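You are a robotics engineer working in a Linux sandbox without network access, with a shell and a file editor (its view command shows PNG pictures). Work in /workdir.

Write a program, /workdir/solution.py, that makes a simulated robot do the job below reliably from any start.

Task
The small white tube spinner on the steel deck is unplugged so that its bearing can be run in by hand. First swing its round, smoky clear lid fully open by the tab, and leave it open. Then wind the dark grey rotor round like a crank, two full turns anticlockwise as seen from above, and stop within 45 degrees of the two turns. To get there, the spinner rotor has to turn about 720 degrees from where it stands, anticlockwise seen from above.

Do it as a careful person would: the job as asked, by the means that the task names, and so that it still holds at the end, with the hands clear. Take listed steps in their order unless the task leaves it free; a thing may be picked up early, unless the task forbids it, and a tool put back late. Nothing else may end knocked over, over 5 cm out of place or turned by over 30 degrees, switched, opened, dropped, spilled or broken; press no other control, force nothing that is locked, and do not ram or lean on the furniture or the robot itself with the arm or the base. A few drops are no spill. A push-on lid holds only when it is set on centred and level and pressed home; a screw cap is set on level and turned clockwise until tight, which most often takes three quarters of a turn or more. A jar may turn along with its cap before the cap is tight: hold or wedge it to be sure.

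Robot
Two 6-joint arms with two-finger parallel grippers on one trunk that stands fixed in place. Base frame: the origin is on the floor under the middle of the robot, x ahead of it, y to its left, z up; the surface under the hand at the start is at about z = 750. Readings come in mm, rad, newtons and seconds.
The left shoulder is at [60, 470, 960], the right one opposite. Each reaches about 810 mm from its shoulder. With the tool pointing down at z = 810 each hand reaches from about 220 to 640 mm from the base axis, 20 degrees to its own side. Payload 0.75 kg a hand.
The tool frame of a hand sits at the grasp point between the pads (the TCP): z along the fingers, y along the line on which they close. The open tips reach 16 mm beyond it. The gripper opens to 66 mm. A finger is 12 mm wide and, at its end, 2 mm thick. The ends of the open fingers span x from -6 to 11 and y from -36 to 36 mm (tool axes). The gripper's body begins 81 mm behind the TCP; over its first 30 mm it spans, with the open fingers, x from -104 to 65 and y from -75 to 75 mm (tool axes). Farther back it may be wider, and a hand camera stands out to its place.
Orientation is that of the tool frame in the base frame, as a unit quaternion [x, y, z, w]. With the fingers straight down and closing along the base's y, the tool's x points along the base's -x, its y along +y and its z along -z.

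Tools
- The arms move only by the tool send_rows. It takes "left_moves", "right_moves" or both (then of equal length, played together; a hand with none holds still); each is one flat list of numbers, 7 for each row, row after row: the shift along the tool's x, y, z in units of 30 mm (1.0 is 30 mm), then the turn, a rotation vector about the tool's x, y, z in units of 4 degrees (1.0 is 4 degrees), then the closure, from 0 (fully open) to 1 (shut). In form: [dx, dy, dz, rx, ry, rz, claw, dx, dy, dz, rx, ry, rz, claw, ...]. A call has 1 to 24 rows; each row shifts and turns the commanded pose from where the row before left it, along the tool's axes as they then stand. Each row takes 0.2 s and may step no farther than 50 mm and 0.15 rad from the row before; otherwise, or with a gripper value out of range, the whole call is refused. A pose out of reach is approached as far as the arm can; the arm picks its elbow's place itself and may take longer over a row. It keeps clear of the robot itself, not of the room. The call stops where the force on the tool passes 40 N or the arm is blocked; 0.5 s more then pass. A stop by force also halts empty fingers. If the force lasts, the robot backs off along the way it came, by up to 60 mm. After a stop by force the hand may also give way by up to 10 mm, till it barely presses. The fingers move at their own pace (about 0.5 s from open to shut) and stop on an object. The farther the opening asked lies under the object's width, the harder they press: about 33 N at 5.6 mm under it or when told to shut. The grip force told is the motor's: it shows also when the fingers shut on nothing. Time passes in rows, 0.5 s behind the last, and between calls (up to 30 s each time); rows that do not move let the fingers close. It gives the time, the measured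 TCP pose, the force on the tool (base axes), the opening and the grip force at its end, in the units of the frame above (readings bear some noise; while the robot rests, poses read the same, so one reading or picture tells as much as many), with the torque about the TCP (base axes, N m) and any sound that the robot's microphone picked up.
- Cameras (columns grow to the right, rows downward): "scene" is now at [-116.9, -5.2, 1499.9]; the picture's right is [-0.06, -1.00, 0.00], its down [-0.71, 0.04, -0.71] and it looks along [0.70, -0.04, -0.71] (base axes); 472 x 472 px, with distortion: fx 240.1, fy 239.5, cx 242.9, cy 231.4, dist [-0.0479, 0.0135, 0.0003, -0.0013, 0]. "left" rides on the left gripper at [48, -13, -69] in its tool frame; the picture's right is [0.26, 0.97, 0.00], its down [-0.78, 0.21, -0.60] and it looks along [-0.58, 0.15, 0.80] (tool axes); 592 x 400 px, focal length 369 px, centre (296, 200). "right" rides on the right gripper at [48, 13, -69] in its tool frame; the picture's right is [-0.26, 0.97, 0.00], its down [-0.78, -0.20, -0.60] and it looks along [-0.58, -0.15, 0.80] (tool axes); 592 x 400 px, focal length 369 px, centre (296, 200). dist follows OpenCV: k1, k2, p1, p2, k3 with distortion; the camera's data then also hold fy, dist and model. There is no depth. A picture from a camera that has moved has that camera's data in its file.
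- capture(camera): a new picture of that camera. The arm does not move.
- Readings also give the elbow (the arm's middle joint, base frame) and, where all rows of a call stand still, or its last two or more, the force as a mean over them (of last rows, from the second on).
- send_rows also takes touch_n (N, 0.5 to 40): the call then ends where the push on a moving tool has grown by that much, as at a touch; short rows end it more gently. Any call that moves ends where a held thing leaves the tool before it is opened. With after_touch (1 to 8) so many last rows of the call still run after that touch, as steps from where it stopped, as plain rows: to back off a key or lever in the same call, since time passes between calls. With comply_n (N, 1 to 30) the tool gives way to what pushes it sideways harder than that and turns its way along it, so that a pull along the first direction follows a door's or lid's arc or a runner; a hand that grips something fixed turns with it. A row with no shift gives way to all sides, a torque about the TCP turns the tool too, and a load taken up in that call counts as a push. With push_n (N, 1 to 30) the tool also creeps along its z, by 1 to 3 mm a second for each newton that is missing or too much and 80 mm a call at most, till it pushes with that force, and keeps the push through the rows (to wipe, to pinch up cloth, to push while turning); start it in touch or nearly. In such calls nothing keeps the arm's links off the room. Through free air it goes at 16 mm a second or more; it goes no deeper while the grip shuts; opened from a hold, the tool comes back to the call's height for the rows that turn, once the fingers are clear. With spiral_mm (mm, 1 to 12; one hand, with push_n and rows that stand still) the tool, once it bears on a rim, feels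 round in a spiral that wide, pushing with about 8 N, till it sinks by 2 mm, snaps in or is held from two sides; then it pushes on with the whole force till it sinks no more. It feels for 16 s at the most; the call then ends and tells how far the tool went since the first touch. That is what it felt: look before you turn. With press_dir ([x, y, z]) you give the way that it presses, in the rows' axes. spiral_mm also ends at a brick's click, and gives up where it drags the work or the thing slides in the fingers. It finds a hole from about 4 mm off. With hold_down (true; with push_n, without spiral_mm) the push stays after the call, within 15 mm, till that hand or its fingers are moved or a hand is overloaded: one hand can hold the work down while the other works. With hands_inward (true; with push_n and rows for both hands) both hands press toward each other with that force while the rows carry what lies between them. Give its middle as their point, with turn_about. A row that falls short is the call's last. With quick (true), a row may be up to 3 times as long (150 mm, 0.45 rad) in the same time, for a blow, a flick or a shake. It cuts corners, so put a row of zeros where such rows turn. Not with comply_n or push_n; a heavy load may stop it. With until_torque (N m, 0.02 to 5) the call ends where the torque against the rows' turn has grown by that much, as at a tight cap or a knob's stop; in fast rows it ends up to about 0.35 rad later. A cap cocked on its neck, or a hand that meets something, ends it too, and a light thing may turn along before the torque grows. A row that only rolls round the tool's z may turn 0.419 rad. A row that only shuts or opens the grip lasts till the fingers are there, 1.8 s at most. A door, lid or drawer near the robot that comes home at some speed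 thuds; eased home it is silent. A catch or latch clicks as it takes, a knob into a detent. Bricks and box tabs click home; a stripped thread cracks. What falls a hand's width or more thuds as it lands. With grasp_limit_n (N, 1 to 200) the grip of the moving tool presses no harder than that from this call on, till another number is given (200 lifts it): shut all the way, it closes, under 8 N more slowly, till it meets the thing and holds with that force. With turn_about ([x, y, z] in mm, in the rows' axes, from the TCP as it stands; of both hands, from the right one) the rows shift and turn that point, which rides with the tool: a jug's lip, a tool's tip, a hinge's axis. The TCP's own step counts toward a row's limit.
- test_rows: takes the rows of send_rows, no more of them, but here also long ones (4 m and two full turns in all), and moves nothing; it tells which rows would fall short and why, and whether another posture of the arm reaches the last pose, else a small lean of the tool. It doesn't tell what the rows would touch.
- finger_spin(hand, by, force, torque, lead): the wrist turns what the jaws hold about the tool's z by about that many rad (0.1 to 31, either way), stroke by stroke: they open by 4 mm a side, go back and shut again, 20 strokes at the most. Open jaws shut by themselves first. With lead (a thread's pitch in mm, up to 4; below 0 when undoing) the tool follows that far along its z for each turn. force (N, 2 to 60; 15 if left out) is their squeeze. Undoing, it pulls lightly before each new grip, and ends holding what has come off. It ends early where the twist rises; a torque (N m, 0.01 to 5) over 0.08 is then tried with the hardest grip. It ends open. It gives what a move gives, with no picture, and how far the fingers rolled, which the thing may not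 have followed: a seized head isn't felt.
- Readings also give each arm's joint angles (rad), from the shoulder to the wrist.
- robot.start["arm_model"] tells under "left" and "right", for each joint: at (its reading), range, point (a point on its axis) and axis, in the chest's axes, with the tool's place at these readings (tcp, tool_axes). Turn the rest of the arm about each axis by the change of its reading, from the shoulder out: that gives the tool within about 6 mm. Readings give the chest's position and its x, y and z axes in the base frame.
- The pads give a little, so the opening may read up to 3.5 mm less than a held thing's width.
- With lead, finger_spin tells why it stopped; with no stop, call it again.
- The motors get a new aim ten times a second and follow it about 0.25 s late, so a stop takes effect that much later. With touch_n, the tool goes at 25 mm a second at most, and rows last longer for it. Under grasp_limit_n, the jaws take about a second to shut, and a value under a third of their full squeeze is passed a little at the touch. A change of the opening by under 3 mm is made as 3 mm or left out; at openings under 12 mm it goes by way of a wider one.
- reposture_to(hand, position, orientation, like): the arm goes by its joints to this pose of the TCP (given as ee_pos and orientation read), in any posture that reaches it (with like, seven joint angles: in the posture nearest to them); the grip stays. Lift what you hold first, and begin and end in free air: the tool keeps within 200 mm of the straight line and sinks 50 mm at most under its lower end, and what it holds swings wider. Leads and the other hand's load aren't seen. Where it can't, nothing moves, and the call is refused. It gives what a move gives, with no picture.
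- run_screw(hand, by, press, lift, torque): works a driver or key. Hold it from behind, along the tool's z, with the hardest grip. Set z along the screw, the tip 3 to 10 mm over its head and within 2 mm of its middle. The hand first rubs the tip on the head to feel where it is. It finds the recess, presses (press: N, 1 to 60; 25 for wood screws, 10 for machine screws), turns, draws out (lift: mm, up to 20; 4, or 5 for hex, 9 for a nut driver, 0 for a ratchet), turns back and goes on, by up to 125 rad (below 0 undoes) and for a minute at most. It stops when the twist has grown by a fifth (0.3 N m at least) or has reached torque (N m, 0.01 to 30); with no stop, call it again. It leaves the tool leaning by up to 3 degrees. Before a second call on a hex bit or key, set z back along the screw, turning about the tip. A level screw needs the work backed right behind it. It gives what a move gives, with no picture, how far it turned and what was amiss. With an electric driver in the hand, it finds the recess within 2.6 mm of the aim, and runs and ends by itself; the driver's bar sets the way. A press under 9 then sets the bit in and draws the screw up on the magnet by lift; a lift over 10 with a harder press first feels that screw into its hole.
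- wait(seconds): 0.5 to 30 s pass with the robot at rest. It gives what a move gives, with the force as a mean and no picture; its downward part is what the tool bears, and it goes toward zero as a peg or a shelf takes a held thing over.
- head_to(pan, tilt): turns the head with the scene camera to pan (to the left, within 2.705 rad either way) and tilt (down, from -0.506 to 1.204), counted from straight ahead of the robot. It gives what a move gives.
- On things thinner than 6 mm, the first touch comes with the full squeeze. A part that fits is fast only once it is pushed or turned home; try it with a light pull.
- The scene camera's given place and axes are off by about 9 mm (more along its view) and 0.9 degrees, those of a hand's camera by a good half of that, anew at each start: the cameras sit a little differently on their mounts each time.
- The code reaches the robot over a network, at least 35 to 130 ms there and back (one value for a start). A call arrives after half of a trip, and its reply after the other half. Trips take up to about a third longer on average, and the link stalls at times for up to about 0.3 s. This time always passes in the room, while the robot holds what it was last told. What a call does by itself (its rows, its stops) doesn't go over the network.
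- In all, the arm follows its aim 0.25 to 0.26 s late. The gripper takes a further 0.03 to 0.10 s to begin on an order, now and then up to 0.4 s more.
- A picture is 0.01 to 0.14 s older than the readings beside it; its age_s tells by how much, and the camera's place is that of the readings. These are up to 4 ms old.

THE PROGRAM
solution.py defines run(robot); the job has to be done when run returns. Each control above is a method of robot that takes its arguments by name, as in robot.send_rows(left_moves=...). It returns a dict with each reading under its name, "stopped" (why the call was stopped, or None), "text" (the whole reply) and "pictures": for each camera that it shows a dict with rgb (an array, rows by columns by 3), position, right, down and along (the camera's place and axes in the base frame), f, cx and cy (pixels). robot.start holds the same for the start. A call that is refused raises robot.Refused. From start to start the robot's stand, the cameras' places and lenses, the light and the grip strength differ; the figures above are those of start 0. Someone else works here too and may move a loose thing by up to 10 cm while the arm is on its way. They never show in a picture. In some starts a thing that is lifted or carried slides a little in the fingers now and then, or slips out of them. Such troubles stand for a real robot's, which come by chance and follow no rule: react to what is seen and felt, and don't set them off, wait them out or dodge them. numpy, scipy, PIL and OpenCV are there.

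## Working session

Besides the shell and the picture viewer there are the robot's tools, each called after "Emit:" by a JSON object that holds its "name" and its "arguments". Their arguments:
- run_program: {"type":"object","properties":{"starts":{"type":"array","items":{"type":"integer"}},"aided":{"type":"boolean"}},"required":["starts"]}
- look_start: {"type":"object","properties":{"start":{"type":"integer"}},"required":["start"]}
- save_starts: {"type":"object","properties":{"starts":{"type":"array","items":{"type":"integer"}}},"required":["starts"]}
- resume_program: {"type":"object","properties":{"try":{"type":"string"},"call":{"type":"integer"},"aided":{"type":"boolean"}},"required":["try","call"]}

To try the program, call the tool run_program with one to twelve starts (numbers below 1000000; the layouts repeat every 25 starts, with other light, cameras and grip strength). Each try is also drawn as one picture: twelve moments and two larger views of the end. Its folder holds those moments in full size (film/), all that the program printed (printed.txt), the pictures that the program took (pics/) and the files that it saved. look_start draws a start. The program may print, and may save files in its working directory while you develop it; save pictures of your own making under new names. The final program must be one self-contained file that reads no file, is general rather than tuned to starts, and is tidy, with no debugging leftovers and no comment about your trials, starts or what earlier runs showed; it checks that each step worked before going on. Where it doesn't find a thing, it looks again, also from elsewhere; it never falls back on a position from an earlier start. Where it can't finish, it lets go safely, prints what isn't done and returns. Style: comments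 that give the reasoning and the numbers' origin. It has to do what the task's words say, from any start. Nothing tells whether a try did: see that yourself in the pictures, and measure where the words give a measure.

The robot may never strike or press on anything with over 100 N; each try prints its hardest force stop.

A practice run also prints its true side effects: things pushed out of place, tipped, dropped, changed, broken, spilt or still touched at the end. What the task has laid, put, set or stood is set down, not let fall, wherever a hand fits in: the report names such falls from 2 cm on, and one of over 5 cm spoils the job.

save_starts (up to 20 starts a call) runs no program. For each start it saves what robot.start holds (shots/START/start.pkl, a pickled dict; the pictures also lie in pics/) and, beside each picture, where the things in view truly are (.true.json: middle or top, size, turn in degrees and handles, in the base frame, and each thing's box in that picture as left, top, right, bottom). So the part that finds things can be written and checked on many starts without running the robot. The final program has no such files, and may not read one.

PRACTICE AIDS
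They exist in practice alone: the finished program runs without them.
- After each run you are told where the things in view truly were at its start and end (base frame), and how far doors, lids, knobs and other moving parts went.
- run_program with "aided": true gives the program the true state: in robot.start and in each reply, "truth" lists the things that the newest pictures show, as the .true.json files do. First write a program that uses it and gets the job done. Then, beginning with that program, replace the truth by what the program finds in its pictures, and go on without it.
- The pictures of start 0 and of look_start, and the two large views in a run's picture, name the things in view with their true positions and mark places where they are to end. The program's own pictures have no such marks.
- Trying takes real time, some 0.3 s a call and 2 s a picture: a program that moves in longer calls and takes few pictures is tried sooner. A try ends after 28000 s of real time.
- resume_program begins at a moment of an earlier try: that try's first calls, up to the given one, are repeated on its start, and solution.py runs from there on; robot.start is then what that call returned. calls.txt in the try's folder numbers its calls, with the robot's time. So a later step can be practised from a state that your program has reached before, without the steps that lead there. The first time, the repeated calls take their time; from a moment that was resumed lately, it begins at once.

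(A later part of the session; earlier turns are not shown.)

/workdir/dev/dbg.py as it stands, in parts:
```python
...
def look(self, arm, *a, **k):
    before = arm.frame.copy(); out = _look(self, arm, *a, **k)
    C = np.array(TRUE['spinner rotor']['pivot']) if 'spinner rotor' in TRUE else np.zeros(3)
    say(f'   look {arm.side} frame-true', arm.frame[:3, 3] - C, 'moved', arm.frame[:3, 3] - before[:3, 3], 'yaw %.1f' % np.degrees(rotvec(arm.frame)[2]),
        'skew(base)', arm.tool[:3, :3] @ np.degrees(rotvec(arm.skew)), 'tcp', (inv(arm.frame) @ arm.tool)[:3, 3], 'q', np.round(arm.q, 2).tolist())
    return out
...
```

```bash
cd /workdir && cut -c1-215 runs/008_start0/log.txt | sed 's/ at \[/ [/; s/TRUE/T/; s/skew(base)/sk/' | head -190
```

```text
#0 fit s=0.98 [194   0   0] [198   0   0] lid 0.0 rotor 0.0 T lid -0.0 rotor 0.0 [500.0, 0.0, 812.0] yaw -90.0 tilt 0
#0 fit s=0.98 [196   0   0] [200   0   0] lid 0.0 rotor 0.0 T lid -0.0 rotor 0.0 [500.0, 0.0, 812.0] yaw -90.0 tilt 0
#1 t=2 l err [-1.   0.4  3.5] dq [ -1 -12   0   2  -4  -5] way [0 0 1 1 0 0] lead [ -4 -21  10   2  -7  -3] F [9.5, -10.8, 7.4] T 0.37 gap 66.0 0.1
#2 t=5 r err [-0.8 -0.3  2.9] dq [ -5 -12   3   8  -5  -5] way [0 0 1 1 0 0] lead [ -2 -21   9   1  -7  -3] F [10.0, 10.4, 7.8] T 0.37 gap 66.0 0.0
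#4 fit s=0.95 [38 60  0] [38 65  0] lid -0.1 rotor 0.0 T lid -0.0 rotor 0.0 [500.0, 0.0, 812.0] yaw -90.0 tilt 0
#4 fit s=0.93 [37 59  0] [38 65  0] lid -0.1 rotor 0.0 T lid -0.0 rotor 0.0 [500.0, 0.0, 812.0] yaw -90.0 tilt 0
#4 fit s=0.95 [38 60  0] [38 65  0] lid -0.1 rotor 0.0 T lid -0.0 rotor 0.0 [500.0, 0.0, 812.0] yaw -90.0 tilt 0
#4 fit s=0.65 [ 8 47  0] [21 64  0] lid -0.0 rotor 0.0 T lid -0.0 rotor 0.0 [500.0, 0.0, 812.0] yaw -90.0 tilt 0
#4 fit s=0.62 [ 9 46  0] [24 65  0] lid -0.0 rotor 0.0 T lid -0.0 rotor 0.0 [500.0, 0.0, 812.0] yaw -90.0 tilt 0
#6 t=18 l err [-0.3 -0.5 -0.1] dq [ 1  1 -3  4  3 -5] way [1 1 0 0 0 0] lead [ 4  9 -8 -7 -8 -1] F [-4.8, 18.1, 1.1] T 0.29 gap 66.0 0.0
#7 fit s=0.88 [ 65 125   0] [ 68 149   0] lid -0.0 rotor 0.0 T lid -0.0 rotor 0.0 [500.0, 0.0, 812.0] yaw -90.0 tilt 0
   look left frame-true [ 5.7 24.4 -5.1] moved [23.8 19.4 -4.1] yaw 4.1 sk [ 0.9 -1.9 -0. ] tcp [-168.8  -57.8  149. ] q [1.34, 0.57, 1.5, -1.38, 0.94, -2.29]
#8 t=30 l err [2.1 0.1 0. ] dq [-4 -2  3 -6 -6 -2] way [0 1 0 0 1 0] lead [-2 10 -9 -6  5 -1] F [-5.6, 20.0, 7.3] T 0.38 gap 66.0 0.2
#9 fit s=0.70 [ 94 102   0] [ 99 181   0] lid 0.0 rotor 0.0 T lid -0.0 rotor 0.0 [500.0, 0.0, 812.0] yaw -90.0 tilt 0
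   look left frame-true [10.2 25.1 -3.4] moved [4.5 0.7 1.7] yaw 3.5 sk [ 2.4 -1.6 -0. ] tcp [-114.3  -60.7   78.3] q [1.29, 0.96, 1.3, -1.8, 1.26, -2.41]
#10 t=31 l err [ 0.6  0.1 -1.1] dq [-1  0  1  1 -3 -2] way [0 1 0 0 0 1] lead [ -1  10 -10  -6  -7   7] F [-9.5, 21.7, 6.9] T 0.36 gap 66.0 0.0
#11 fit s=0.68 [103  73   0] [109 149   0] lid -0.2 rotor 0.0 T lid -0.0 rotor 0.0 [500.0, 0.0, 812.0] yaw -90.0 tilt 0
   look left frame-true [ 8.9 22.1 -2.4] moved [-1.3 -3.   1. ] yaw 3.5 sk [ 3.  -1.8 -0. ] tcp [-56.3 -65.6  57.9] q [1.19, 1.07, 1.14, -1.86, 1.16, -2.4]
#13 t=34 l err [-0.1 -1.7 -2.9] dq [  1   9 -12   3  -4  -9] way [0 1 0 1 0 0] lead [-2  5 -5  2 -6  1] F [-13.4, 24.4, 8.2] T 0.34 gap 30.1 0.1
#14 t=35 l err [ 0.1 -1.4 -3.2] dq [  1  11 -12   2  -4  -1] way [0 0 1 0 1 1] lead [ -2 -27  15  -6   6   7] F [9.5, -19.7, -6.9] T 0.39 gap 30.1 0.3
#15 t=36 l err [-0.6 -1.1 -3.9] dq [ 1  9 -5 -4 -2  1] way [0 0 1 0 1 1] lead [ -3 -33  17  -5   7   7] F [13.0, -27.1, -10.9] T 0.38 gap 29.8 0.0
#16 t=37 l err [-1.3 -0.7 -4.1] dq [ 1  6  4 -7 -2 10] way [0 0 1 1 1 1] lead [ -3 -36  15   4   7   4] F [12.9, -29.0, -12.1] T 0.19 gap 30.1 0.1
#18 t=41 l err [-0.6 -1.  -4.2] dq [ 3  8 -5  5 -2 -7] way [0 0 1 0 1 1] lead [ -3 -36  15  -5   7   4] F [11.1, -24.6, -11.7] T 0.48 gap 7.1 5.9
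#19 t=43 l err [ 0.4  0.8 -2.1] dq [-1  1  0  2 -2  2] way [0 0 1 0 1 1] lead [ -3 -36  15  -5   7   4] F [11.1, -22.3, -9.3] T 0.33 gap 7.1 5.3
#20 t=45 l err [ 2.1  2.6 -1.8] dq [-6  2  4  0  0  4] way [0 0 1 0 1 1] lead [ -3 -36  15  -5   7   4] F [11.1, -18.9, -10.6] T 0.28 gap 7.1 5.7
#21 t=46 l err [ 3.4  3.2 -2.3] dq [-9  4  0 -2 -2  4] way [0 0 1 0 1 1] lead [ -3 -36  15  -5   7   4] F [11.2, -18.0, -10.5] T 0.45 gap 7.1 5.9
#22 t=48 l err [ 3.9  4.9 -3. ] dq [-10   4   5  -3  -4   3] way [0 0 1 0 1 1] lead [ -3 -36  15  -5   7   4] F [13.1, -15.2, -11.6] T 0.43 gap 7.1 5.8
#23 t=50 l err [ 2.7  2.2 -2.9] dq [ -7   2   0   0 -11  -5] way [0 0 1 0 1 1] lead [ -3 -36  15  -5   7   4] F [13.3, -15.7, -14.7] T 0.39 gap 7.4 6.5
#24 t=52 l err [ 1.8  1.  -1.9] dq [ -5   1   0  -2 -11 -10] way [0 1 1 0 1 1] lead [-3  5 15 -5  7  4] F [6.1, -6.0, 2.4] T 0.53 gap 7.4 6.9
#26 t=55 l err [2.4 1.7 6.8] dq [ -7 -15   2  -7   0  -7] way [1 0 1 1 1 1] lead [  7 -27  14   5   7   6] F [6.6, -11.7, -10.8] T 0.40 gap 30.4 0.1
#28 fit s=0.67 [ 67 110  81] [111 182  90] lid 100.2 rotor 0.9 T lid 100.7 rotor 0.3 [498.0, 1.0, 812.0] yaw -89.0 tilt 0
   look left frame-true [18.7 29.8 -0.4] moved [7.8 8.6 2. ] yaw 4.6 sk [ 1.8 -0.5  0. ] tcp [-115.6  144.9  122.7] q [1.17, 0.61, 2.1, -1.94, 1.6, -0.18]
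#29 t=58 l err [1.  1.4 0.9] dq [-4 -5  2 -1 -5 -1] way [0 0 0 1 0 0] lead [ -2 -24  -6   6  -5   2] F [-2.9, 2.6, -9.0] T 0.37 gap 66.0 0.0
#30 fit s=0.72 [ 75 113  28] [101 165  35] lid 100.1 rotor 0.5 T lid 100.7 rotor 0.3 [498.0, 1.0, 812.0] yaw -89.0 tilt 0
   look left frame-true [18.4 26.  -3.9] moved [-0.2 -3.7 -3.5] yaw 4.6 sk [ 2.3 -0.7  0. ] tcp [-56.9 153.7 140.6] q [1.02, 0.43, 2.06, -1.9, 1.21, -0.4]
#32 t=64 l err [ 0.1 -0.6  3.3] dq [  0 -10   0   3 -10  -4] way [0 1 0 0 0 1] lead [-1 11 -6 -6 -2  7] F [-9.8, 10.0, 4.2] T 0.38 gap 30.1 0.0
#33 t=64 l err [ 1.6 -1.3  2.1] dq [-2  0 -4 -9 -3  5] way [0 1 0 0 1 1] lead [ 0 11 -5 -4  8  6] F [-5.8, 6.5, 4.3] T 0.41 gap 30.1 0.1
#34 t=65 l err [-0.   0.4 -0.4] dq [ 0  0 -2  5  0 -2] way [1 1 1 1 1 0] lead [ 7 11 15  4  8  2] F [4.6, -2.2, 4.6] T 0.40 gap 30.1 0.0
#36 t=69 l err [-1.  -6.5  4.1] dq [  6  -5  -3 -18  -4 -11] way [0 0 1 0 1 1] lead [  0 -24  15  -4   8   6] F [12.1, -17.6, -5.9] T 0.28 gap 7.1 18.9
#38 t=72 l err [0.2 1.8 1.5] dq [-2 -1  3 -4  8  2] way [1 0 1 1 1 1] lead [  8 -23  13   5   6   5] F [7.5, -11.3, -9.8] T 0.42 gap 29.8 0.1
#40 fit s=0.73 [ 75 127  75] [113 186  84] lid 104.2 rotor 0.9 T lid 104.7 rotor 0.4 [499.0, 2.0, 812.0] yaw -88.0 tilt 0
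   look left frame-true [19.2 29.5 -2.8] moved [1.7 4.5 1.1] yaw 5.6 sk [ 2.  -0.8  0. ] tcp [-111.5  164.   135.7] q [1.15, 0.38, 2.21, -1.84, 1.3, -0.21]
#41 t=75 l err [-0.7  1.   1.4] dq [ 2 -7  3  0  0 -1] way [1 0 0 1 0 0] lead [  7 -19  -6   5  -2   2] F [-0.5, 3.9, -8.7] T 0.35 gap 66.0 0.0
#43 t=82 l err [-0.4  0.8  0.9] dq [-1 -1 -2  1  3 -4] way [0 0 0 1 1 1] lead [  0 -19  -5   5   5   6] F [-0.4, -0.8, -10.7] T 0.39 gap 66.0 0.1
#44 t=83 r err [-0.2 -1.1  1.7] dq [-1 -8  5 -1 -2  0] way [1 1 0 0 1 1] lead [  4  15 -11  -6   4   6] F [-8.4, -9.8, -9.0] T 0.42 gap 66.0 0.1
#46 fit s=0.93 [82 54 73] [84 61 80] lid 104.0 rotor 0.3 T lid 104.7 rotor 0.4 [499.0, 2.0, 812.0] yaw -88.0 tilt 0
#46 fit s=0.93 [82 54 73] [84 61 80] lid 104.0 rotor 0.3 T lid 104.7 rotor 0.4 [499.0, 2.0, 812.0] yaw -88.0 tilt 0
#46 fit s=0.42 [19 38 38] [84 62 80] lid 103.8 rotor 5.5 T lid 104.7 rotor 0.4 [499.0, 2.0, 812.0] yaw -88.0 tilt 0
#46 fit s=0.62 [46 19 76] [85 61 80] lid 104.5 rotor -17.9 T lid 104.7 rotor 0.4 [499.0, 2.0, 812.0] yaw -88.0 tilt 0
#46 fit s=0.32 [24 12 37] [86 62 80] lid 104.2 rotor 10.2 T lid 104.7 rotor 0.4 [499.0, 2.0, 812.0] yaw -88.0 tilt 0
#47 t=88 l err [-0.1  2.5 -0.8] dq [-2  0  0  0 11 -1] way [1 1 0 0 0 0] lead [ 8 11 -6 -4 -5  2] F [-7.3, 13.9, -3.4] T 0.37 gap 66.0 0.1
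#48 fit s=0.86 [121  93  89] [141 112 102] lid 105.1 rotor 0.1 T lid 104.7 rotor 0.4 [499.0, 2.0, 812.0] yaw -88.0 tilt 0
   look left frame-true [ 0.5 14.   0.8] moved [17.2  9.4  3.1] yaw 4.7 sk [ 0.9 -3.1 -0. ] tcp [-177.5  103.   174. ] q [1.03, 0.15, 1.66, -0.18, 1.09, 0.38]
#49 t=93 r err [ 1.3 -0.9  0. ] dq [-1 -2  5 -2 -5 -2] way [1 1 0 0 0 0] lead [  5  16 -13  -5  -6  -2] F [-15.7, -20.5, -6.9] T 0.44 gap 66.0 0.2
#50 fit s=0.88 [168 113  92] [177 150  96] lid 104.8 rotor 0.3 T lid 104.7 rotor 0.4 [499.0, 2.0, 812.0] yaw -88.0 tilt 0
   look right frame-true [-0.1  5.4  0.4] moved [16.5  0.7  2.7] yaw 3.7 sk [-0.4  0.6 -0. ] tcp [-105.1  -24.2  196.2] q [0.93, 0.62, 0.84, -0.0, 1.49, 0.02]
#51 t=95 r err [-0.6  0.  -2.9] dq [ 0 10 -9  4 10  2] way [0 1 1 1 0 0] lead [-1 10 12  0 -8 -3] F [2.5, 4.0, 6.8] T 0.37 gap 66.0 0.0
#52 t=98 r err [ 0.1 -0.8 -4.8] dq [-1  8 -1  0  2 -1] way [0 0 1 0 0 1] lead [ -1 -25  13  -5  -9   6] F [17.7, 19.0, 2.8] T 0.46 gap 66.0 0.2
#53 t=100 r err [-0.1 -0.9 -2.2] dq [-1  6 -5  5  9  0] way [0 1 1 0 0 1] lead [  0   7  15  -7 -11   6] F [2.4, 3.9, 6.4] T 0.45 gap 66.0 0.1
#54 fit s=0.82 [119  53 116] [133  92 127] lid 105.1 rotor 0.1 T lid 104.7 rotor 0.4 [499.0, 2.0, 812.0] yaw -88.0 tilt 0
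   look right frame-true [-0.2  2.9  0.7] moved [-0.1 -2.5  0.3] yaw 3.9 sk [ 0.1  1.  -0. ] tcp [ -1.7 -22.3 106.1] q [0.84, 0.76, 0.95, -0.16, 1.01, -0.08]
#55 t=103 r err [-1.6 -1.8 -5.8] dq [-1  4  8  8  4 -6] way [0 1 1 1 0 0] lead [  0   5  12  -2 -12  -1] F [-8.2, -8.5, 2.0] T 0.40 gap 66.0 0.0
#56 t=105 r err [ 0.1 -0.5 -1.6] dq [-1 -1  7  1 -7  0] way [0 1 1 1 0 0] lead [  1   6   9  -2 -10  -1] F [5.4, 6.0, 4.7] T 0.43 gap 66.0 0.1
#57 fit s=0.79 [  7  64 106] [  7 105 114] lid 105.3 rotor 0.5 T lid 104.7 rotor 0.4 [499.0, 2.0, 812.0] yaw -88.0 tilt 0
   look right frame-true [2.1 2.8 2.6] moved [ 2.3 -0.1  1.9] yaw 3.8 sk [0.2 0.3 0. ] tcp [ -4.   25.1 104.3] q [0.84, 0.76, 1.01, 0.04, 0.74, -0.12]
#58 t=108 r err [-0.6  1.8  3.6] dq [  3   0 -12  -1   9  -3] way [0 0 0 1 1 0] lead [  0 -25  -8  -2   2  -1] F [-7.6, -5.9, -7.8] T 0.29 gap 66.0 0.1
#59 t=110 r err [ 0.4 -0.1 -4. ] dq [ 0  5  1 -3 -2  5] way [0 0 0 0 1 1] lead [  0 -28  -9  -6   3   5] F [-2.5, -1.0, -7.8] T 0.38 gap 66.0 0.1
#60 fit s=0.83 [125 132 168] [138 201 175] lid 104.7 rotor 0.2 T lid 104.7 rotor 0.4 [499.0, 2.0, 812.0] yaw -88.0 tilt 0
   look right frame-true [1.3 4.2 0.7] moved [-0.8  1.4 -1.9] yaw 3.6 sk [-0.2  1.3  0. ] tcp [-50.1  23.6 106.4] q [0.84, 0.76, 0.93, 0.25, 1.03, -0.14]
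#61 t=113 r err [-0.4  1.3 -4.3] dq [ 2  9 -5 -2  0  4] way [1 0 0 0 1 1] lead [  4 -34  -7  -5   3   4] F [3.9, 4.2, -7.9] T 0.42 gap 66.0 0.1
#62 t=116 r err [-1.   1.5 -1.4] dq [ 2  5 -3  2  2 -1] way [1 0 0 0 1 1] lead [  4 -37  -5  -6   2   4] F [0.2, -0.2, -8.3] T 0.40 gap 66.0 0.1
#63 fit s=0.88 [214  51 148] [226  89 152] lid 105.3 rotor 0.1 T lid 104.7 rotor 0.4 [499.0, 2.0, 812.0] yaw -88.0 tilt 0
   look right frame-true [-0.7  3.7  0.3] moved [-2.  -0.5 -0.3] yaw 3.9 sk [-0.4  1.  -0. ] tcp [-50.  -21.8 108.2] q [0.85, 0.74, 0.92, 0.03, 1.23, -0.1]
#65 t=119 r err [-0.9  2.   2.6] dq [ 4 -3 -1 -3  0  0] way [0 1 0 1 0 0] lead [ -2   7  -5  -1 -10  -1] F [-18.2, -19.2, -0.7] T 0.40 gap 0.0 25.6
#66 t=121 r err [2.4 2.  1.7] dq [ -1   6 -14   0   1  -4] way [0 1 0 1 0 0] lead [ -2   7  -5  -1 -10  -1] F [-21.8, -21.8, -0.8] T 0.37 gap 0.0 26.2
#67 t=122 r err [ 1.  -0.2 -1.4] dq [-3  4 -5  5  0 -5] way [0 0 1 0 0 1] lead [ -2 -37   9  -6 -10   4] F [7.2, 7.9, -5.5] T 0.11 gap 0.0 26.1
#68 t=124 r err [-0.5  0.3  0.3] dq [-1  3 -7  3  8 -3] way [1 0 1 0 0 1] lead [  4 -37   9  -6 -10   4] F [10.3, 11.1, -4.5] T 0.41 gap 0.0 26.3
#69 fit s=0.77 [113  60  69] [132 106  78] lid 105.1 rotor 17.9 T lid 104.7 rotor 18.1 [499.0, 2.0, 812.0] yaw -88.0 tilt 0
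   look left frame-true [ 1.6 14.1 -0.7] moved [ 1.   0.1 -1.5] yaw 4.5 sk [ 1.1 -3.  -0. ] tcp [-178.9  102.4  175.5] q [1.03, 0.15, 1.66, -0.18, 1.09, 0.38]
#70 t=125 r err [0.9 1.4 2.7] dq [ 1 -1 -7 -1  0  2] way [1 0 1 0 0 1] lead [  4 -37   9  -6 -10   4] F [20.8, 22.0, 0.4] T 0.48 gap 0.0 25.7
#71 t=127 r err [-0.2  1.2  0.6] dq [ 1  1 -4  1  0  2] way [1 1 1 0 0 1] lead [  4   7   9  -6 -10   4] F [-6.9, -7.8, 2.6] T 0.08 gap 0.0 26.1
#72 fit s=0.77 [119  56  89] [137 104 101] lid 105.1 rotor 55.1 T lid 104.8 rotor 54.9 [499.0, 2.0, 812.0] yaw -88.0 tilt 0
   look left frame-true [ 1.6 14.2 -0.7] moved [0.  0.1 0. ] yaw 4.5 sk [ 1.1 -3.  -0. ] tcp [-179.   102.2  175.5] q [1.03, 0.15, 1.66, -0.18, 1.09, 0.38]
#73 t=128 r err [-0.1  0.7  0.5] dq [ 2  4 -9 -3  9  3] way [1 1 1 0 0 1] lead [  4   7   9  -6 -10   4] F [-4.3, -4.0, 3.7] T 0.46 gap 0.0 26.1
#74 t=129 r err [1.1 0.5 1.9] dq [ 0  0 -4  2  1  0] way [0 1 1 0 0 1] lead [ -2   7   9  -6 -10   4] F [2.1, 3.0, 5.1] T 0.47 gap 0.0 25.7
#75 fit s=0.78 [119  57  93] [138 104 104] lid 105.2 rotor 82.9 T lid 104.9 rotor 83.0 [499.0, 2.0, 812.0] yaw -88.0 tilt 0
   look left frame-true [ 0.8 14.1 -0.8] moved [-0.8 -0.1 -0.2] yaw 4.5 sk [ 1.1 -2.8 -0. ] tcp [-178.2  102.3  175.6] q [1.03, 0.15, 1.66, -0.18, 1.09, 0.38]
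#76 t=131 r err [ 0.7 -0.9 -1.1] dq [-2  3 -5  4  8  3] way [0 1 1 1 0 1] lead [ -2   7   9  -1 -10   4] F [-12.7, -11.8, 3.5] T 0.42 gap 0.0 25.4
#77 t=132 r err [0.4 0.3 1.1] dq [-1  1 -7  1  7 -1] way [1 1 1 1 0 0] lead [  4   7   9  -1 -10  -1] F [-2.1, -2.2, 5.2] T 0.41 gap 0.0 25.6
#78 fit s=0.77 [106  64  76] [126 105  88] lid 105.3 rotor 104.2 T lid 105.0 rotor 104.5 [499.0, 2.0, 812.0] yaw -88.0 tilt 0
   look left frame-true [ 0.7 14.2 -0.1] moved [-0.2  0.1  0.7] yaw 4.6 sk [ 1.  -2.9 -0. ] tcp [-177.9  102.5  174.9] q [1.03, 0.15, 1.66, -0.18, 1.09, 0.38]
#79 t=134 r err [ 0.1  0.7 -0.6] dq [-1  2  1  1 -4 -1] way [1 1 1 1 0 0] lead [  4   7   9  -1 -10  -1] F [-0.3, 0.2, 4.9] T 0.35 gap 0.0 25.9
#80 t=135 r err [0.2 1.1 0. ] dq [-1  3 -3  4 -1 -7] way [1 1 1 1 0 0] lead [  4   7   9  -1 -10  -1] F [3.5, 2.8, 4.9] T 0.43 gap 0.0 25.9
#81 fit s=0.76 [98 62 55] [115 105  65] lid 105.4 rotor 136.0 T lid 105.0 rotor 136.0 [499.0, 2.0, 812.0] yaw -88.0 tilt 0
   look left frame-true [ 0.4 14.1  0.2] moved [-0.2 -0.1  0.3] yaw 4.5 sk [ 1.  -2.9 -0. ] tcp [-177.7  102.5  174.6] q [1.03, 0.15, 1.66, -0.18, 1.09, 0.38]
#82 t=136 r err [ 0.4  0.2 -0.3] dq [ 1  2 -5 -4  5  2] way [1 1 1 1 0 0] lead [  4   7   9  -1 -10  -1] F [-0.9, -2.1, 4.5] T 0.42 gap 0.0 26.2
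#83 t=138 r err [0.1 1.4 0.1] dq [ 1  3 -3  4 -3 -3] way [1 1 1 1 0 0] lead [  4   7   9  -1 -10  -1] F [6.5, 5.8, 4.4] T 0.50 gap 0.0 25.4
#84 fit s=0.78 [103  59  32] [113 103  35] lid 105.1 rotor 172.8 T lid 105.0 rotor 173.0 [499.0, 2.0, 812.0] yaw -88.0 tilt 0
   look left frame-true [ 3.4 14.2 -2.1] moved [ 3.   0.1 -2.3] yaw 4.3 sk [ 1.4 -3.1 -0. ] tcp [-181.   102.   176.9] q [1.03, 0.15, 1.66, -0.18, 1.09, 0.38]
#85 t=139 r err [-1.9 -0.6 -3. ] dq [ 1  3  1  2  8 -1] way [1 0 1 1 1 0] lead [  4 -37   9  -1   2  -1] F [10.7, 10.9, -5.7] T 0.07 gap 0.0 25.9
#86 t=140 r err [-0.   0.7 -0.4] dq [ 1  3 -6 -3  5 -1] way [1 0 0 1 1 0] lead [  4 -37  -5  -1   2  -1] F [-0.6, 0.4, -8.4] T 0.39 gap 0.0 26.0
#87 fit s=0.77 [98 60 24] [109 103  24] lid 105.2 rotor 204.4 T lid 105.0 rotor 204.2 [499.0, 2.0, 812.0] yaw -88.0 tilt 0
   look left frame-true [ 2.6 13.8 -2.1] moved [-0.8 -0.4  0. ] yaw 4.4 sk [ 1.3 -2.9 -0. ] tcp [-180.1  102.4  176.9] q [1.03, 0.15, 1.66, -0.18, 1.09, 0.38]
#88 t=145 r err [ 0.9 -0.1 -1.5] dq [-1  7 -7 -2  5  0] way [1 0 0 0 1 1] lead [  4 -41  -2  -5   1   4] F [0.3, -0.5, -10.3] T 0.36 gap 0.0 26.2
PRINT Backing off: the rotor is not to be seen.
#89 t=147 l err [-0.7 -0.   0.6] dq [-1 -1  0  1  2  0] way [0 0 1 1 1 1] lead [  1 -18  13   5   5   6] F [9.0, -10.0, 6.4] T 0.32 gap 66.0 0.1
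#90 t=150 r err [-0.6 -2.7  7.6] dq [ -6 -26   3   1  -5  -7] way [0 0 1 0 1 1] lead [  0 -29   8  -6   2   6] F [8.8, 11.2, 5.3] T 0.39 gap 66.0 0.1
#92 fit s=0.93 [86 52 72] [89 60 78] lid 104.7 rotor 202.0 T lid 105.0 rotor 204.2 [499.0, 2.0, 812.0] yaw -88.0 tilt 0
#92 fit s=0.93 [87 52 72] [89 60 78] lid 104.7 rotor 201.9 T lid 105.0 rotor 204.2 [499.0, 2.0, 812.0] yaw -88.0 tilt 0
#92 fit s=0.62 [48 20 72] [87 61 78] lid 105.2 rotor 182.6 T lid 105.0 rotor 204.2 [499.0, 2.0, 812.0] yaw -88.0 tilt 0
#92 fit s=0.59 [46 16 74] [88 63 78] lid 105.3 rotor 177.3 T lid 105.0 rotor 204.2 [499.0, 2.0, 812.0] yaw -88.0 tilt 0
#92 fit s=0.32 [38 10 27] [92 67 78] lid 105.2 rotor 179.9 T lid 105.0 rotor 204.2 [499.0, 2.0, 812.0] yaw -88.0 tilt 0
#93 t=156 l err [-1.   0.7 -0. ] dq [ 5  0  2 -6  3  9] way [1 1 0 0 0 0] lead [ 6 11 -6 -2 -6  0] F [-8.6, 14.4, -4.0] T 0.34 gap 66.0 0.1
#94 fit s=0.79 [112  71  83] [141  98  99] lid 105.7 rotor 205.3 T lid 105.0 rotor 204.2 [499.0, 2.0, 812.0] yaw -88.0 tilt 0
   look left frame-true [ 1.9 13.9 -0.7] moved [18.   9.2  1.9] yaw 3.1 sk [ 1.6 -3.1 -0. ] tcp [-182.2   96.3  175.9] q [1.01, 0.16, 1.63, -0.11, 1.11, 0.31]
#95 t=161 r err [ 1.5 -1.   1.8] dq [-3  0 -2 -3  1  0] way [1 1 0 0 0 0] lead [  6   7  -1  -5 -11  -1] F [-14.8, -24.4, -7.6] T 0.39 gap 66.0 0.1
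#96 fit s=0.89 [165 111 101] [172 151 102] lid 105.3 rotor 204.2 T lid 105.0 rotor 204.2 [499.0, 2.0, 812.0] yaw -88.0 tilt 0
   look right frame-true [-0.1  5.6  0.6] moved [16.   0.9  3.3] yaw 3.7 sk [-0.4  0.6  0. ] tcp [-104.3  -24.4  197.2] q [0.93, 0.63, 0.81, -0.02, 1.52, 0.02]
#97 t=164 r err [-0.3  1.9  1.1] dq [  2   5 -11   1   7   4] way [0 1 1 0 0 0] lead [  0   4  12  -5 -12  -2] F [-0.2, -0.2, 5.1] T 0.42 gap 66.0 0.1
#98 t=166 r err [0.8 0.6 0.5] dq [-1  1 -2  2 -3 -5] way [0 1 1 0 0 1] lead [  0   3  13  -6 -12   7] F [5.2, 5.8, 6.5] T 0.41 gap 66.0 0.0
#99 t=169 r err [ 0.6 -0.2  1. ] dq [-1 -2  3  0 -4  4] way [0 1 1 1 0 1] lead [  1   5  12  -1 -10   6] F [3.3, 4.8, 5.6] T 0.44 gap 66.0 0.0
#100 fit s=0.72 [48 38 93] [ 58  75 115] lid 105.7 rotor 204.1 T lid 105.0 rotor 204.2 [499.0, 2.0, 812.0] yaw -88.0 tilt 0
   look right frame-true [0.2 2.4 1.3] moved [ 0.4 -3.2  0.7] yaw 3.8 sk [0.2 0.9 0. ] tcp [  6.8  -8.  108.6] q [0.84, 0.75, 0.97, -0.16, 0.9, -0.07]
#101 t=172 r err [ 0.3 -0.2  1. ] dq [ 0 -2  2 -3 -2 -1] way [0 1 1 1 0 0] lead [  1   6  11  -1 -10  -1] F [2.3, 2.7, 5.1] T 0.46 gap 66.0 0.1
#102 t=174 r err [-1.9 -2.  -3.5] dq [ 0  1  4 -1 12  0] way [0 1 1 1 1 0] lead [ 1  6  9  0 -1 -1] F [-4.1, -6.1, 2.3] T 0.12 gap 66.0 0.1
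#103 fit s=0.77 [ 50  89 114] [ 62 144 126] lid 105.4 rotor 203.9 T lid 105.0 rotor 204.2 [499.0, 2.0, 812.0] yaw -88.0 tilt 0
   look right frame-true [1.5 3.3 1.2] moved [ 1.3  0.9 -0.1] yaw 3.4 sk [-0.1  1.4 -0. ] tcp [-18.3  30.6 104.4] q [0.84, 0.76, 1.0, 0.14, 0.79, -0.14]
#104 t=177 r err [ 0.2 -0.4 -4.2] dq [-1  6  0  1 -1  0] way [0 0 0 1 1 1] lead [  2 -33  -1   0  -1   6] F [2.4, 3.1, -6.6] T 0.41 gap 66.0 0.1
#105 t=180 r err [ 0.5 -0.3 -1.4] dq [-1  3 -4  2  2  2] way [0 0 0 0 1 1] lead [  2 -35   0  -6  -1   6] F [-1.3, -1.0, -8.4] T 0.36 gap 66.0 0.1
#106 fit s=0.82 [142 129 130] [152 189 147] lid 105.1 rotor 203.9 T lid 105.0 rotor 204.2 [499.0, 2.0, 812.0] yaw -88.0 tilt 0
   look right frame-true [0.9 4.4 0.7] moved [-0.7  1.1 -0.5] yaw 3.6 sk [-0.2  1.1  0. ] tcp [-58.2  11.3 107.9] q [0.84, 0.74, 0.94, 0.21, 1.1, -0.12]
#107 t=182 r err [1.9 0.7 0.5] dq [-1  0  1 -3 -7  5] way [0 0 0 0 1 1] lead [  3 -34   0  -5   0   4] F [11.0, 11.8, -3.7] T 0.38 gap 66.0 0.1
#108 t=185 r err [ 0.6 -0.3  2.3] dq [ 0  0 -5 -3  5  2] way [0 0 0 0 0 1] lead [  3 -34   2  -5 -11   4] F [0.5, -0.5, -5.1] T 0.45 gap 66.0 0.0
#109 fit s=0.88 [161  47 151] [172  74 163] lid 105.7 rotor 204.0 T lid 105.0 rotor 204.2 [499.0, 2.0, 812.0] yaw -88.0 tilt 0
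   look right frame-true [-0.8  3.2  0.7] moved [-1.7 -1.2 -0.1] yaw 3.9 sk [-0.3  0.9  0. ] tcp [-35.9 -31.3 111.5] q [0.85, 0.74, 0.92, -0.05, 1.22, -0.09]
#111 t=188 r err [-2.6  2.3  1.6] dq [  5  -8  13   1 -10  -1] way [0 1 0 1 0 0] lead [ 1 10 -3 -1 -9 -1] F [-12.3, -11.1, 1.9] T 0.42 gap 0.0 26.0
#112 t=190 r err [-0.1  2.5 -0.7] dq [  1   6 -11   3   1  -2] way [0 1 0 1 0 0] lead [ 1 10 -3 -1 -9 -1] F [-20.2, -22.6, -1.4] T 0.42 gap 0.0 25.7
#113 t=192 r err [-1.2  0.9 -0.7] dq [ 1  4 -8  8  8 -5] way [0 0 1 0 0 1] lead [  1 -34   9  -5  -9   4] F [8.3, 9.7, -3.2] T 0.41 gap 0.0 25.4
#114 t=193 r err [-0.8  0.9  0.3] dq [-1  2 -5  7  5  0] way [0 0 1 0 0 1] lead [  1 -34   9  -5  -9   4] F [9.0, 9.7, -2.6] T 0.42 gap 0.0 26.0
#115 fit s=0.80 [109  71  83] [134  96  97] lid 106.1 rotor 229.0 T lid 105.0 rotor 227.6 [499.0, 2.0, 812.0] yaw -88.0 tilt 0
   look left frame-true [ 1.7 14.3 -4.9] moved [-0.2  0.4 -4.2] yaw 2.8 sk [ 1.9 -2.4 -0. ] tcp [-182.5   95.1  180.1] q [1.01, 0.16, 1.63, -0.11, 1.11, 0.31]
#116 t=194 r err [0.1 0.6 0.3] dq [-1  2 -4  2  2  3] way [0 1 1 0 0 1] lead [ 1 10  9 -5 -9  4] F [0.5, 0.1, 5.0] T 0.37 gap 0.0 25.9
#117 t=196 r err [-0.2  0.6 -2.1] dq [-1  6 -8  6  5 -1] way [0 1 1 0 0 1] lead [ 1 10  9 -5 -9  4] F [2.9, 4.1, 7.0] T 0.38 gap 0.0 25.6
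#118 fit s=0.80 [102  74  84] [127  96 103] lid 105.9 rotor 260.8 T lid 105.0 rotor 259.0 [499.0, 2.0, 812.0] yaw -88.0 tilt 0
   look left frame-true [ 1.4 14.9 -5.8] moved [-0.3  0.6 -0.9] yaw 2.5 sk [ 2.1 -2.2 -0. ] tcp [-182.6   93.6  181. ] q [1.01, 0.16, 1.63, -0.11, 1.11, 0.31]
#119 t=197 r err [-0.5 -0.6 -3.9] dq [ 1  2  9 -3 -9  3] way [0 1 1 0 0 1] lead [ 1 10  9 -5 -9  4] F [0.6, 1.5, 4.6] T 0.25 gap 0.0 25.6
#120 t=199 r err [-1.6  0.1 -4.3] dq [ 1  5 -1  7  6 -8] way [0 1 1 1 0 0] lead [ 1 10  9 -1 -9 -1] F [-5.4, -4.6, 4.6] T 0.41 gap 0.0 26.2
#121 fit s=0.82 [97 75 67] [123  97  72] lid 105.7 rotor 290.5 T lid 105.0 rotor 288.6 [499.0, 2.0, 812.0] yaw -88.0 tilt 0
   look left frame-true [ 1.4 15.1 -4.6] moved [-0.   0.2  1.2] yaw 2.1 sk [ 2.1 -2.5 -0. ] tcp [-183.4   91.9  179.8] q [1.01, 0.16, 1.63, -0.11, 1.11, 0.31]
#122 t=200 r err [-0.8  0.7 -0.9] dq [ 1  2  1  7  0 -5] way [0 1 1 1 0 0] lead [ 1 10  9 -1 -9 -1] F [0.6, 0.7, 5.9] T 0.26 gap 0.0 25.5
#123 t=202 r err [-0.5 -0.  -2.4] dq [ 1  5 -3  3  6 -4] way [0 1 1 1 0 0] lead [ 1 10  9 -1 -9 -1] F [-6.4, -6.8, 3.8] T 0.31 gap 0.0 25.6
#124 fit s=0.84 [94 78 46] [114  97  51] lid 105.7 rotor 315.2 T lid 105.0 rotor 313.2 [499.0, 2.0, 812.0] yaw -88.0 tilt 0
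   look left frame-true [ 1.5 14.9 -3.3] moved [ 0.1 -0.2  1.3] yaw 1.9 sk [ 2.  -2.7 -0. ] tcp [-183.7   91.6  178.5] q [1.01, 0.16, 1.63, -0.11, 1.11, 0.31]
#125 t=203 r err [-0.  -0.7 -1.4] dq [-1  3 -3 -4  8  7] way [0 0 1 1 0 0] lead [  1 -34   9  -1  -9  -1] F [16.8, 17.8, -3.1] T 0.41 gap 0.0 26.0
#126 t=204 r err [1.  0.1 0.8] dq [-1  2 -5 -6  4  1] way [0 0 1 1 0 0] lead [  1 -34   9  -1  -9  -1] F [14.2, 15.5, -4.4] T 0.33 gap 0.0 26.3
#127 fit s=0.83 [94 77 33] [114  97  38] lid 105.7 rotor 345.0 T lid 105.0 rotor 342.4 [499.0, 2.0, 812.0] yaw -88.0 tilt 0
   look left frame-true [ 1.6 14.6 -2.8] moved [ 0.1 -0.2  0.5] yaw 1.9 sk [ 1.9 -2.8 -0. ] tcp [-183.8   91.9  178. ] q [1.01, 0.16, 1.63, -0.11, 1.11, 0.31]
#128 t=206 r err [ 0.  -0.1  0.1] dq [-1  0 -1  0  1 -3] way [0 0 1 1 1 0] lead [  1 -34   9  -1   0  -1] F [9.8, 11.6, -4.4] T 0.33 gap 0.0 26.0
#129 t=207 r err [-0.2 -1.3 -1.1] dq [-1  1  1 -5  6 10] way [0 0 1 1 1 0] lead [  1 -34   9  -1   0  -1] F [-0.4, 2.2, -5.8] T 0.39 gap 0.0 26.0
#130 fit s=0.81 [88 74 21] [109  96  24] lid 105.7 rotor 384.0 T lid 105.0 rotor 381.8 [499.0, 2.0, 812.0] yaw -88.0 tilt 0
   look left frame-true [ 1.5 15.2 -4.6] moved [-0.1  0.6 -1.9] yaw 2.0 sk [ 2.2 -2.5 -0. ] tcp [-183.7   91.4  179.8] q [1.01, 0.16, 1.63, -0.11, 1.11, 0.31]
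#131 t=212 r err [ 0.5  0.7 -4. ] dq [  0  10 -11  -2   8   4] way [1 0 0 0 1 1] lead [  6 -40   1  -4  -2   3] F [0.5, 0.1, -10.0] T 0.39 gap 0.0 25.3
PRINT Backing off: the rotor is not to be seen.
#132 t=214 l err [-0.6 -0.3  0. ] dq [ 2 -1  2 -3 -2  2] way [0 0 1 1 1 1] lead [ -1 -18  12   5   5   6] F [9.6, -9.8, 5.5] T 0.33 gap 66.0 0.1
#133 t=217 r err [-0.2  0.8  6.7] dq [  2 -20  -1   1 -12  -5] way [0 0 1 0 1 1] lead [  0 -28  10  -4   1   4] F [9.6, 10.2, 5.4] T 0.37 gap 66.0 0.0
#135 fit s=0.93 [85 53 73] [89 60 78] lid 105.2 rotor 382.0 T lid 105.0 rotor 384.7 [499.0, 2.0, 812.0] yaw -88.0 tilt 0
#135 fit s=0.59 [45 17 73] [88 62 77] lid 105.8 rotor 358.7 T lid 105.0 rotor 384.7 [499.0, 2.0, 812.0] yaw -88.0 tilt 0
#135 fit s=0.61 [48 19 72] [88 61 78] lid 105.7 rotor 362.4 T lid 105.0 rotor 384.7 [499.0, 2.0, 812.0] yaw -88.0 tilt 0
#135 fit s=0.94 [86 53 74] [89 60 78] lid 105.2 rotor 382.2 T lid 105.0 rotor 384.7 [499.0, 2.0, 812.0] yaw -88.0 tilt 0
#135 fit s=0.48 [54 10 49] [90 66 78] lid 105.7 rotor 346.9 T lid 105.0 rotor 384.7 [499.0, 2.0, 812.0] yaw -88.0 tilt 0
#136 t=223 l err [0.2 0.6 0.3] dq [ 0  3 -5  1  8 -3] way [1 1 0 0 0 0] lead [ 6  9 -4 -2 -8  1] F [-7.9, 14.0, -4.8] T 0.36 gap 66.0 0.0
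#137 fit s=0.79 [115  68  83] [142  97  99] lid 105.7 rotor 385.8 T lid 105.0 rotor 384.7 [499.0, 2.0, 812.0] yaw -88.0 tilt 0
   look left frame-true [ 2.  14.1 -1. ] moved [17.7  9.6  1.9] yaw 3.1 sk [ 1.6 -3.1 -0. ] tcp [-180.7   96.   176.3] q [1.0, 0.15, 1.64, -0.1, 1.09, 0.3]
#138 t=227 r err [ 1.7  0.4 -2.1] dq [ 0 10 -8 -3  3  1] way [1 1 0 0 0 0] lead [  6   5   4  -4 -10  -1] F [-15.7, -23.1, -8.4] T 0.06 gap 66.0 0.0
#139 fit s=0.87 [167 107 102] [174 153 103] lid 105.2 rotor 384.7 T lid 105.0 rotor 384.7 [499.0, 2.0, 812.0] yaw -88.0 tilt 0
   look right frame-true [0.1 5.7 0.3] moved [15.8  1.2  3.2] yaw 3.7 sk [-0.4  0.5 -0. ] tcp [-103.9  -23.3  193.4] q [0.93, 0.65, 0.8, -0.02, 1.52, 0.02]
#140 t=230 r err [0.1 2.4 2.8] dq [  2   5 -16   1   8   1] way [0 1 1 0 0 0] lead [ -2   2  16  -4 -12  -2] F [1.1, 1.9, 5.0] T 0.40 gap 66.0 0.0
#141 t=233 r err [ 1.6 -0.3  1.2] dq [-3  0 -5  4  2  1] way [0 1 1 0 0 1] lead [  0   2  18  -5 -12   4] F [2.6, 4.2, 6.4] T 0.44 gap 66.0 0.0
#142 t=235 r err [-2.2  1.4  0. ] dq [ 2 -1 -1  5  2  0] way [1 1 1 1 0 1] lead [  5   2  18  -2 -13   4] F [2.3, 1.2, 5.9] T 0.36 gap 66.0 0.0
#143 fit s=0.73 [51 41 97] [ 61  78 120] lid 105.5 rotor 384.5 T lid 105.0 rotor 384.7 [499.0, 2.0, 812.0] yaw -88.0 tilt 0
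   look right frame-true [0.1 2.5 1.7] moved [ 0.  -3.2  1.4] yaw 3.9 sk [0.1 1.  0. ] tcp [  4.6  -6.  106.9] q [0.85, 0.76, 0.96, -0.15, 0.9, -0.08]
#144 t=238 r err [ 0.3 -0.7 -1.8] dq [-1  1  1 -3  0 -3] way [0 1 1 1 0 0] lead [  0   1  18  -1 -13  -1] F [-0.5, 0.6, 5.3] T 0.42 gap 66.0 0.0
#145 t=241 r err [-0.3 -1.5 -4. ] dq [ 0  3  3 -5  3  1] way [0 1 1 1 1 0] lead [ 0 -1 17  0  1 -1] F [0.4, -0.3, 2.4] T 0.36 gap 66.0 0.0
#146 fit s=0.77 [ 40  90 111] [ 52 137 122] lid 105.3 rotor 384.4 T lid 105.0 rotor 384.7 [499.0, 2.0, 812.0] yaw -88.0 tilt 0
   look right frame-true [1.5 3.3 1. ] moved [ 1.4  0.8 -0.6] yaw 3.5 sk [0.  1.4 0. ] tcp [-16.9  31.3 104.5] q [0.84, 0.76, 1.0, 0.14, 0.78, -0.14]
#147 t=243 r err [ 0.  -1.6 -6.2] dq [-1  6  3 -2  1  1] way [0 0 0 1 1 1] lead [  1 -32   3   1   0   3] F [-2.2, -2.4, -7.5] T 0.40 gap 66.0 0.1
#148 t=246 r err [ 0.5 -0.3 -4.2] dq [-1  8 -2  1  4 -2] way [0 0 0 0 1 1] lead [  2 -36   4  -5  -1   4] F [0.0, -0.4, -6.8] T 0.36 gap 66.0 0.0
#149 fit s=0.80 [149 120 128] [160 191 146] lid 105.1 rotor 384.4 T lid 105.0 rotor 384.7 [499.0, 2.0, 812.0] yaw -88.0 tilt 0
   look right frame-true [0.6 4.4 0.9] moved [-0.9  1.1 -0.1] yaw 3.7 sk [-0.2  1.1  0. ] tcp [-58.   10.9 104.7] q [0.84, 0.75, 0.94, 0.2, 1.1, -0.13]
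#150 t=249 r err [ 0.6 -1.7 -1.8] dq [-2  3 -1 -3  7  3] way [0 0 0 0 1 1] lead [  3 -38   4  -4  -2   3] F [1.7, 3.2, -6.7] T 0.12 gap 66.0 0.1
```

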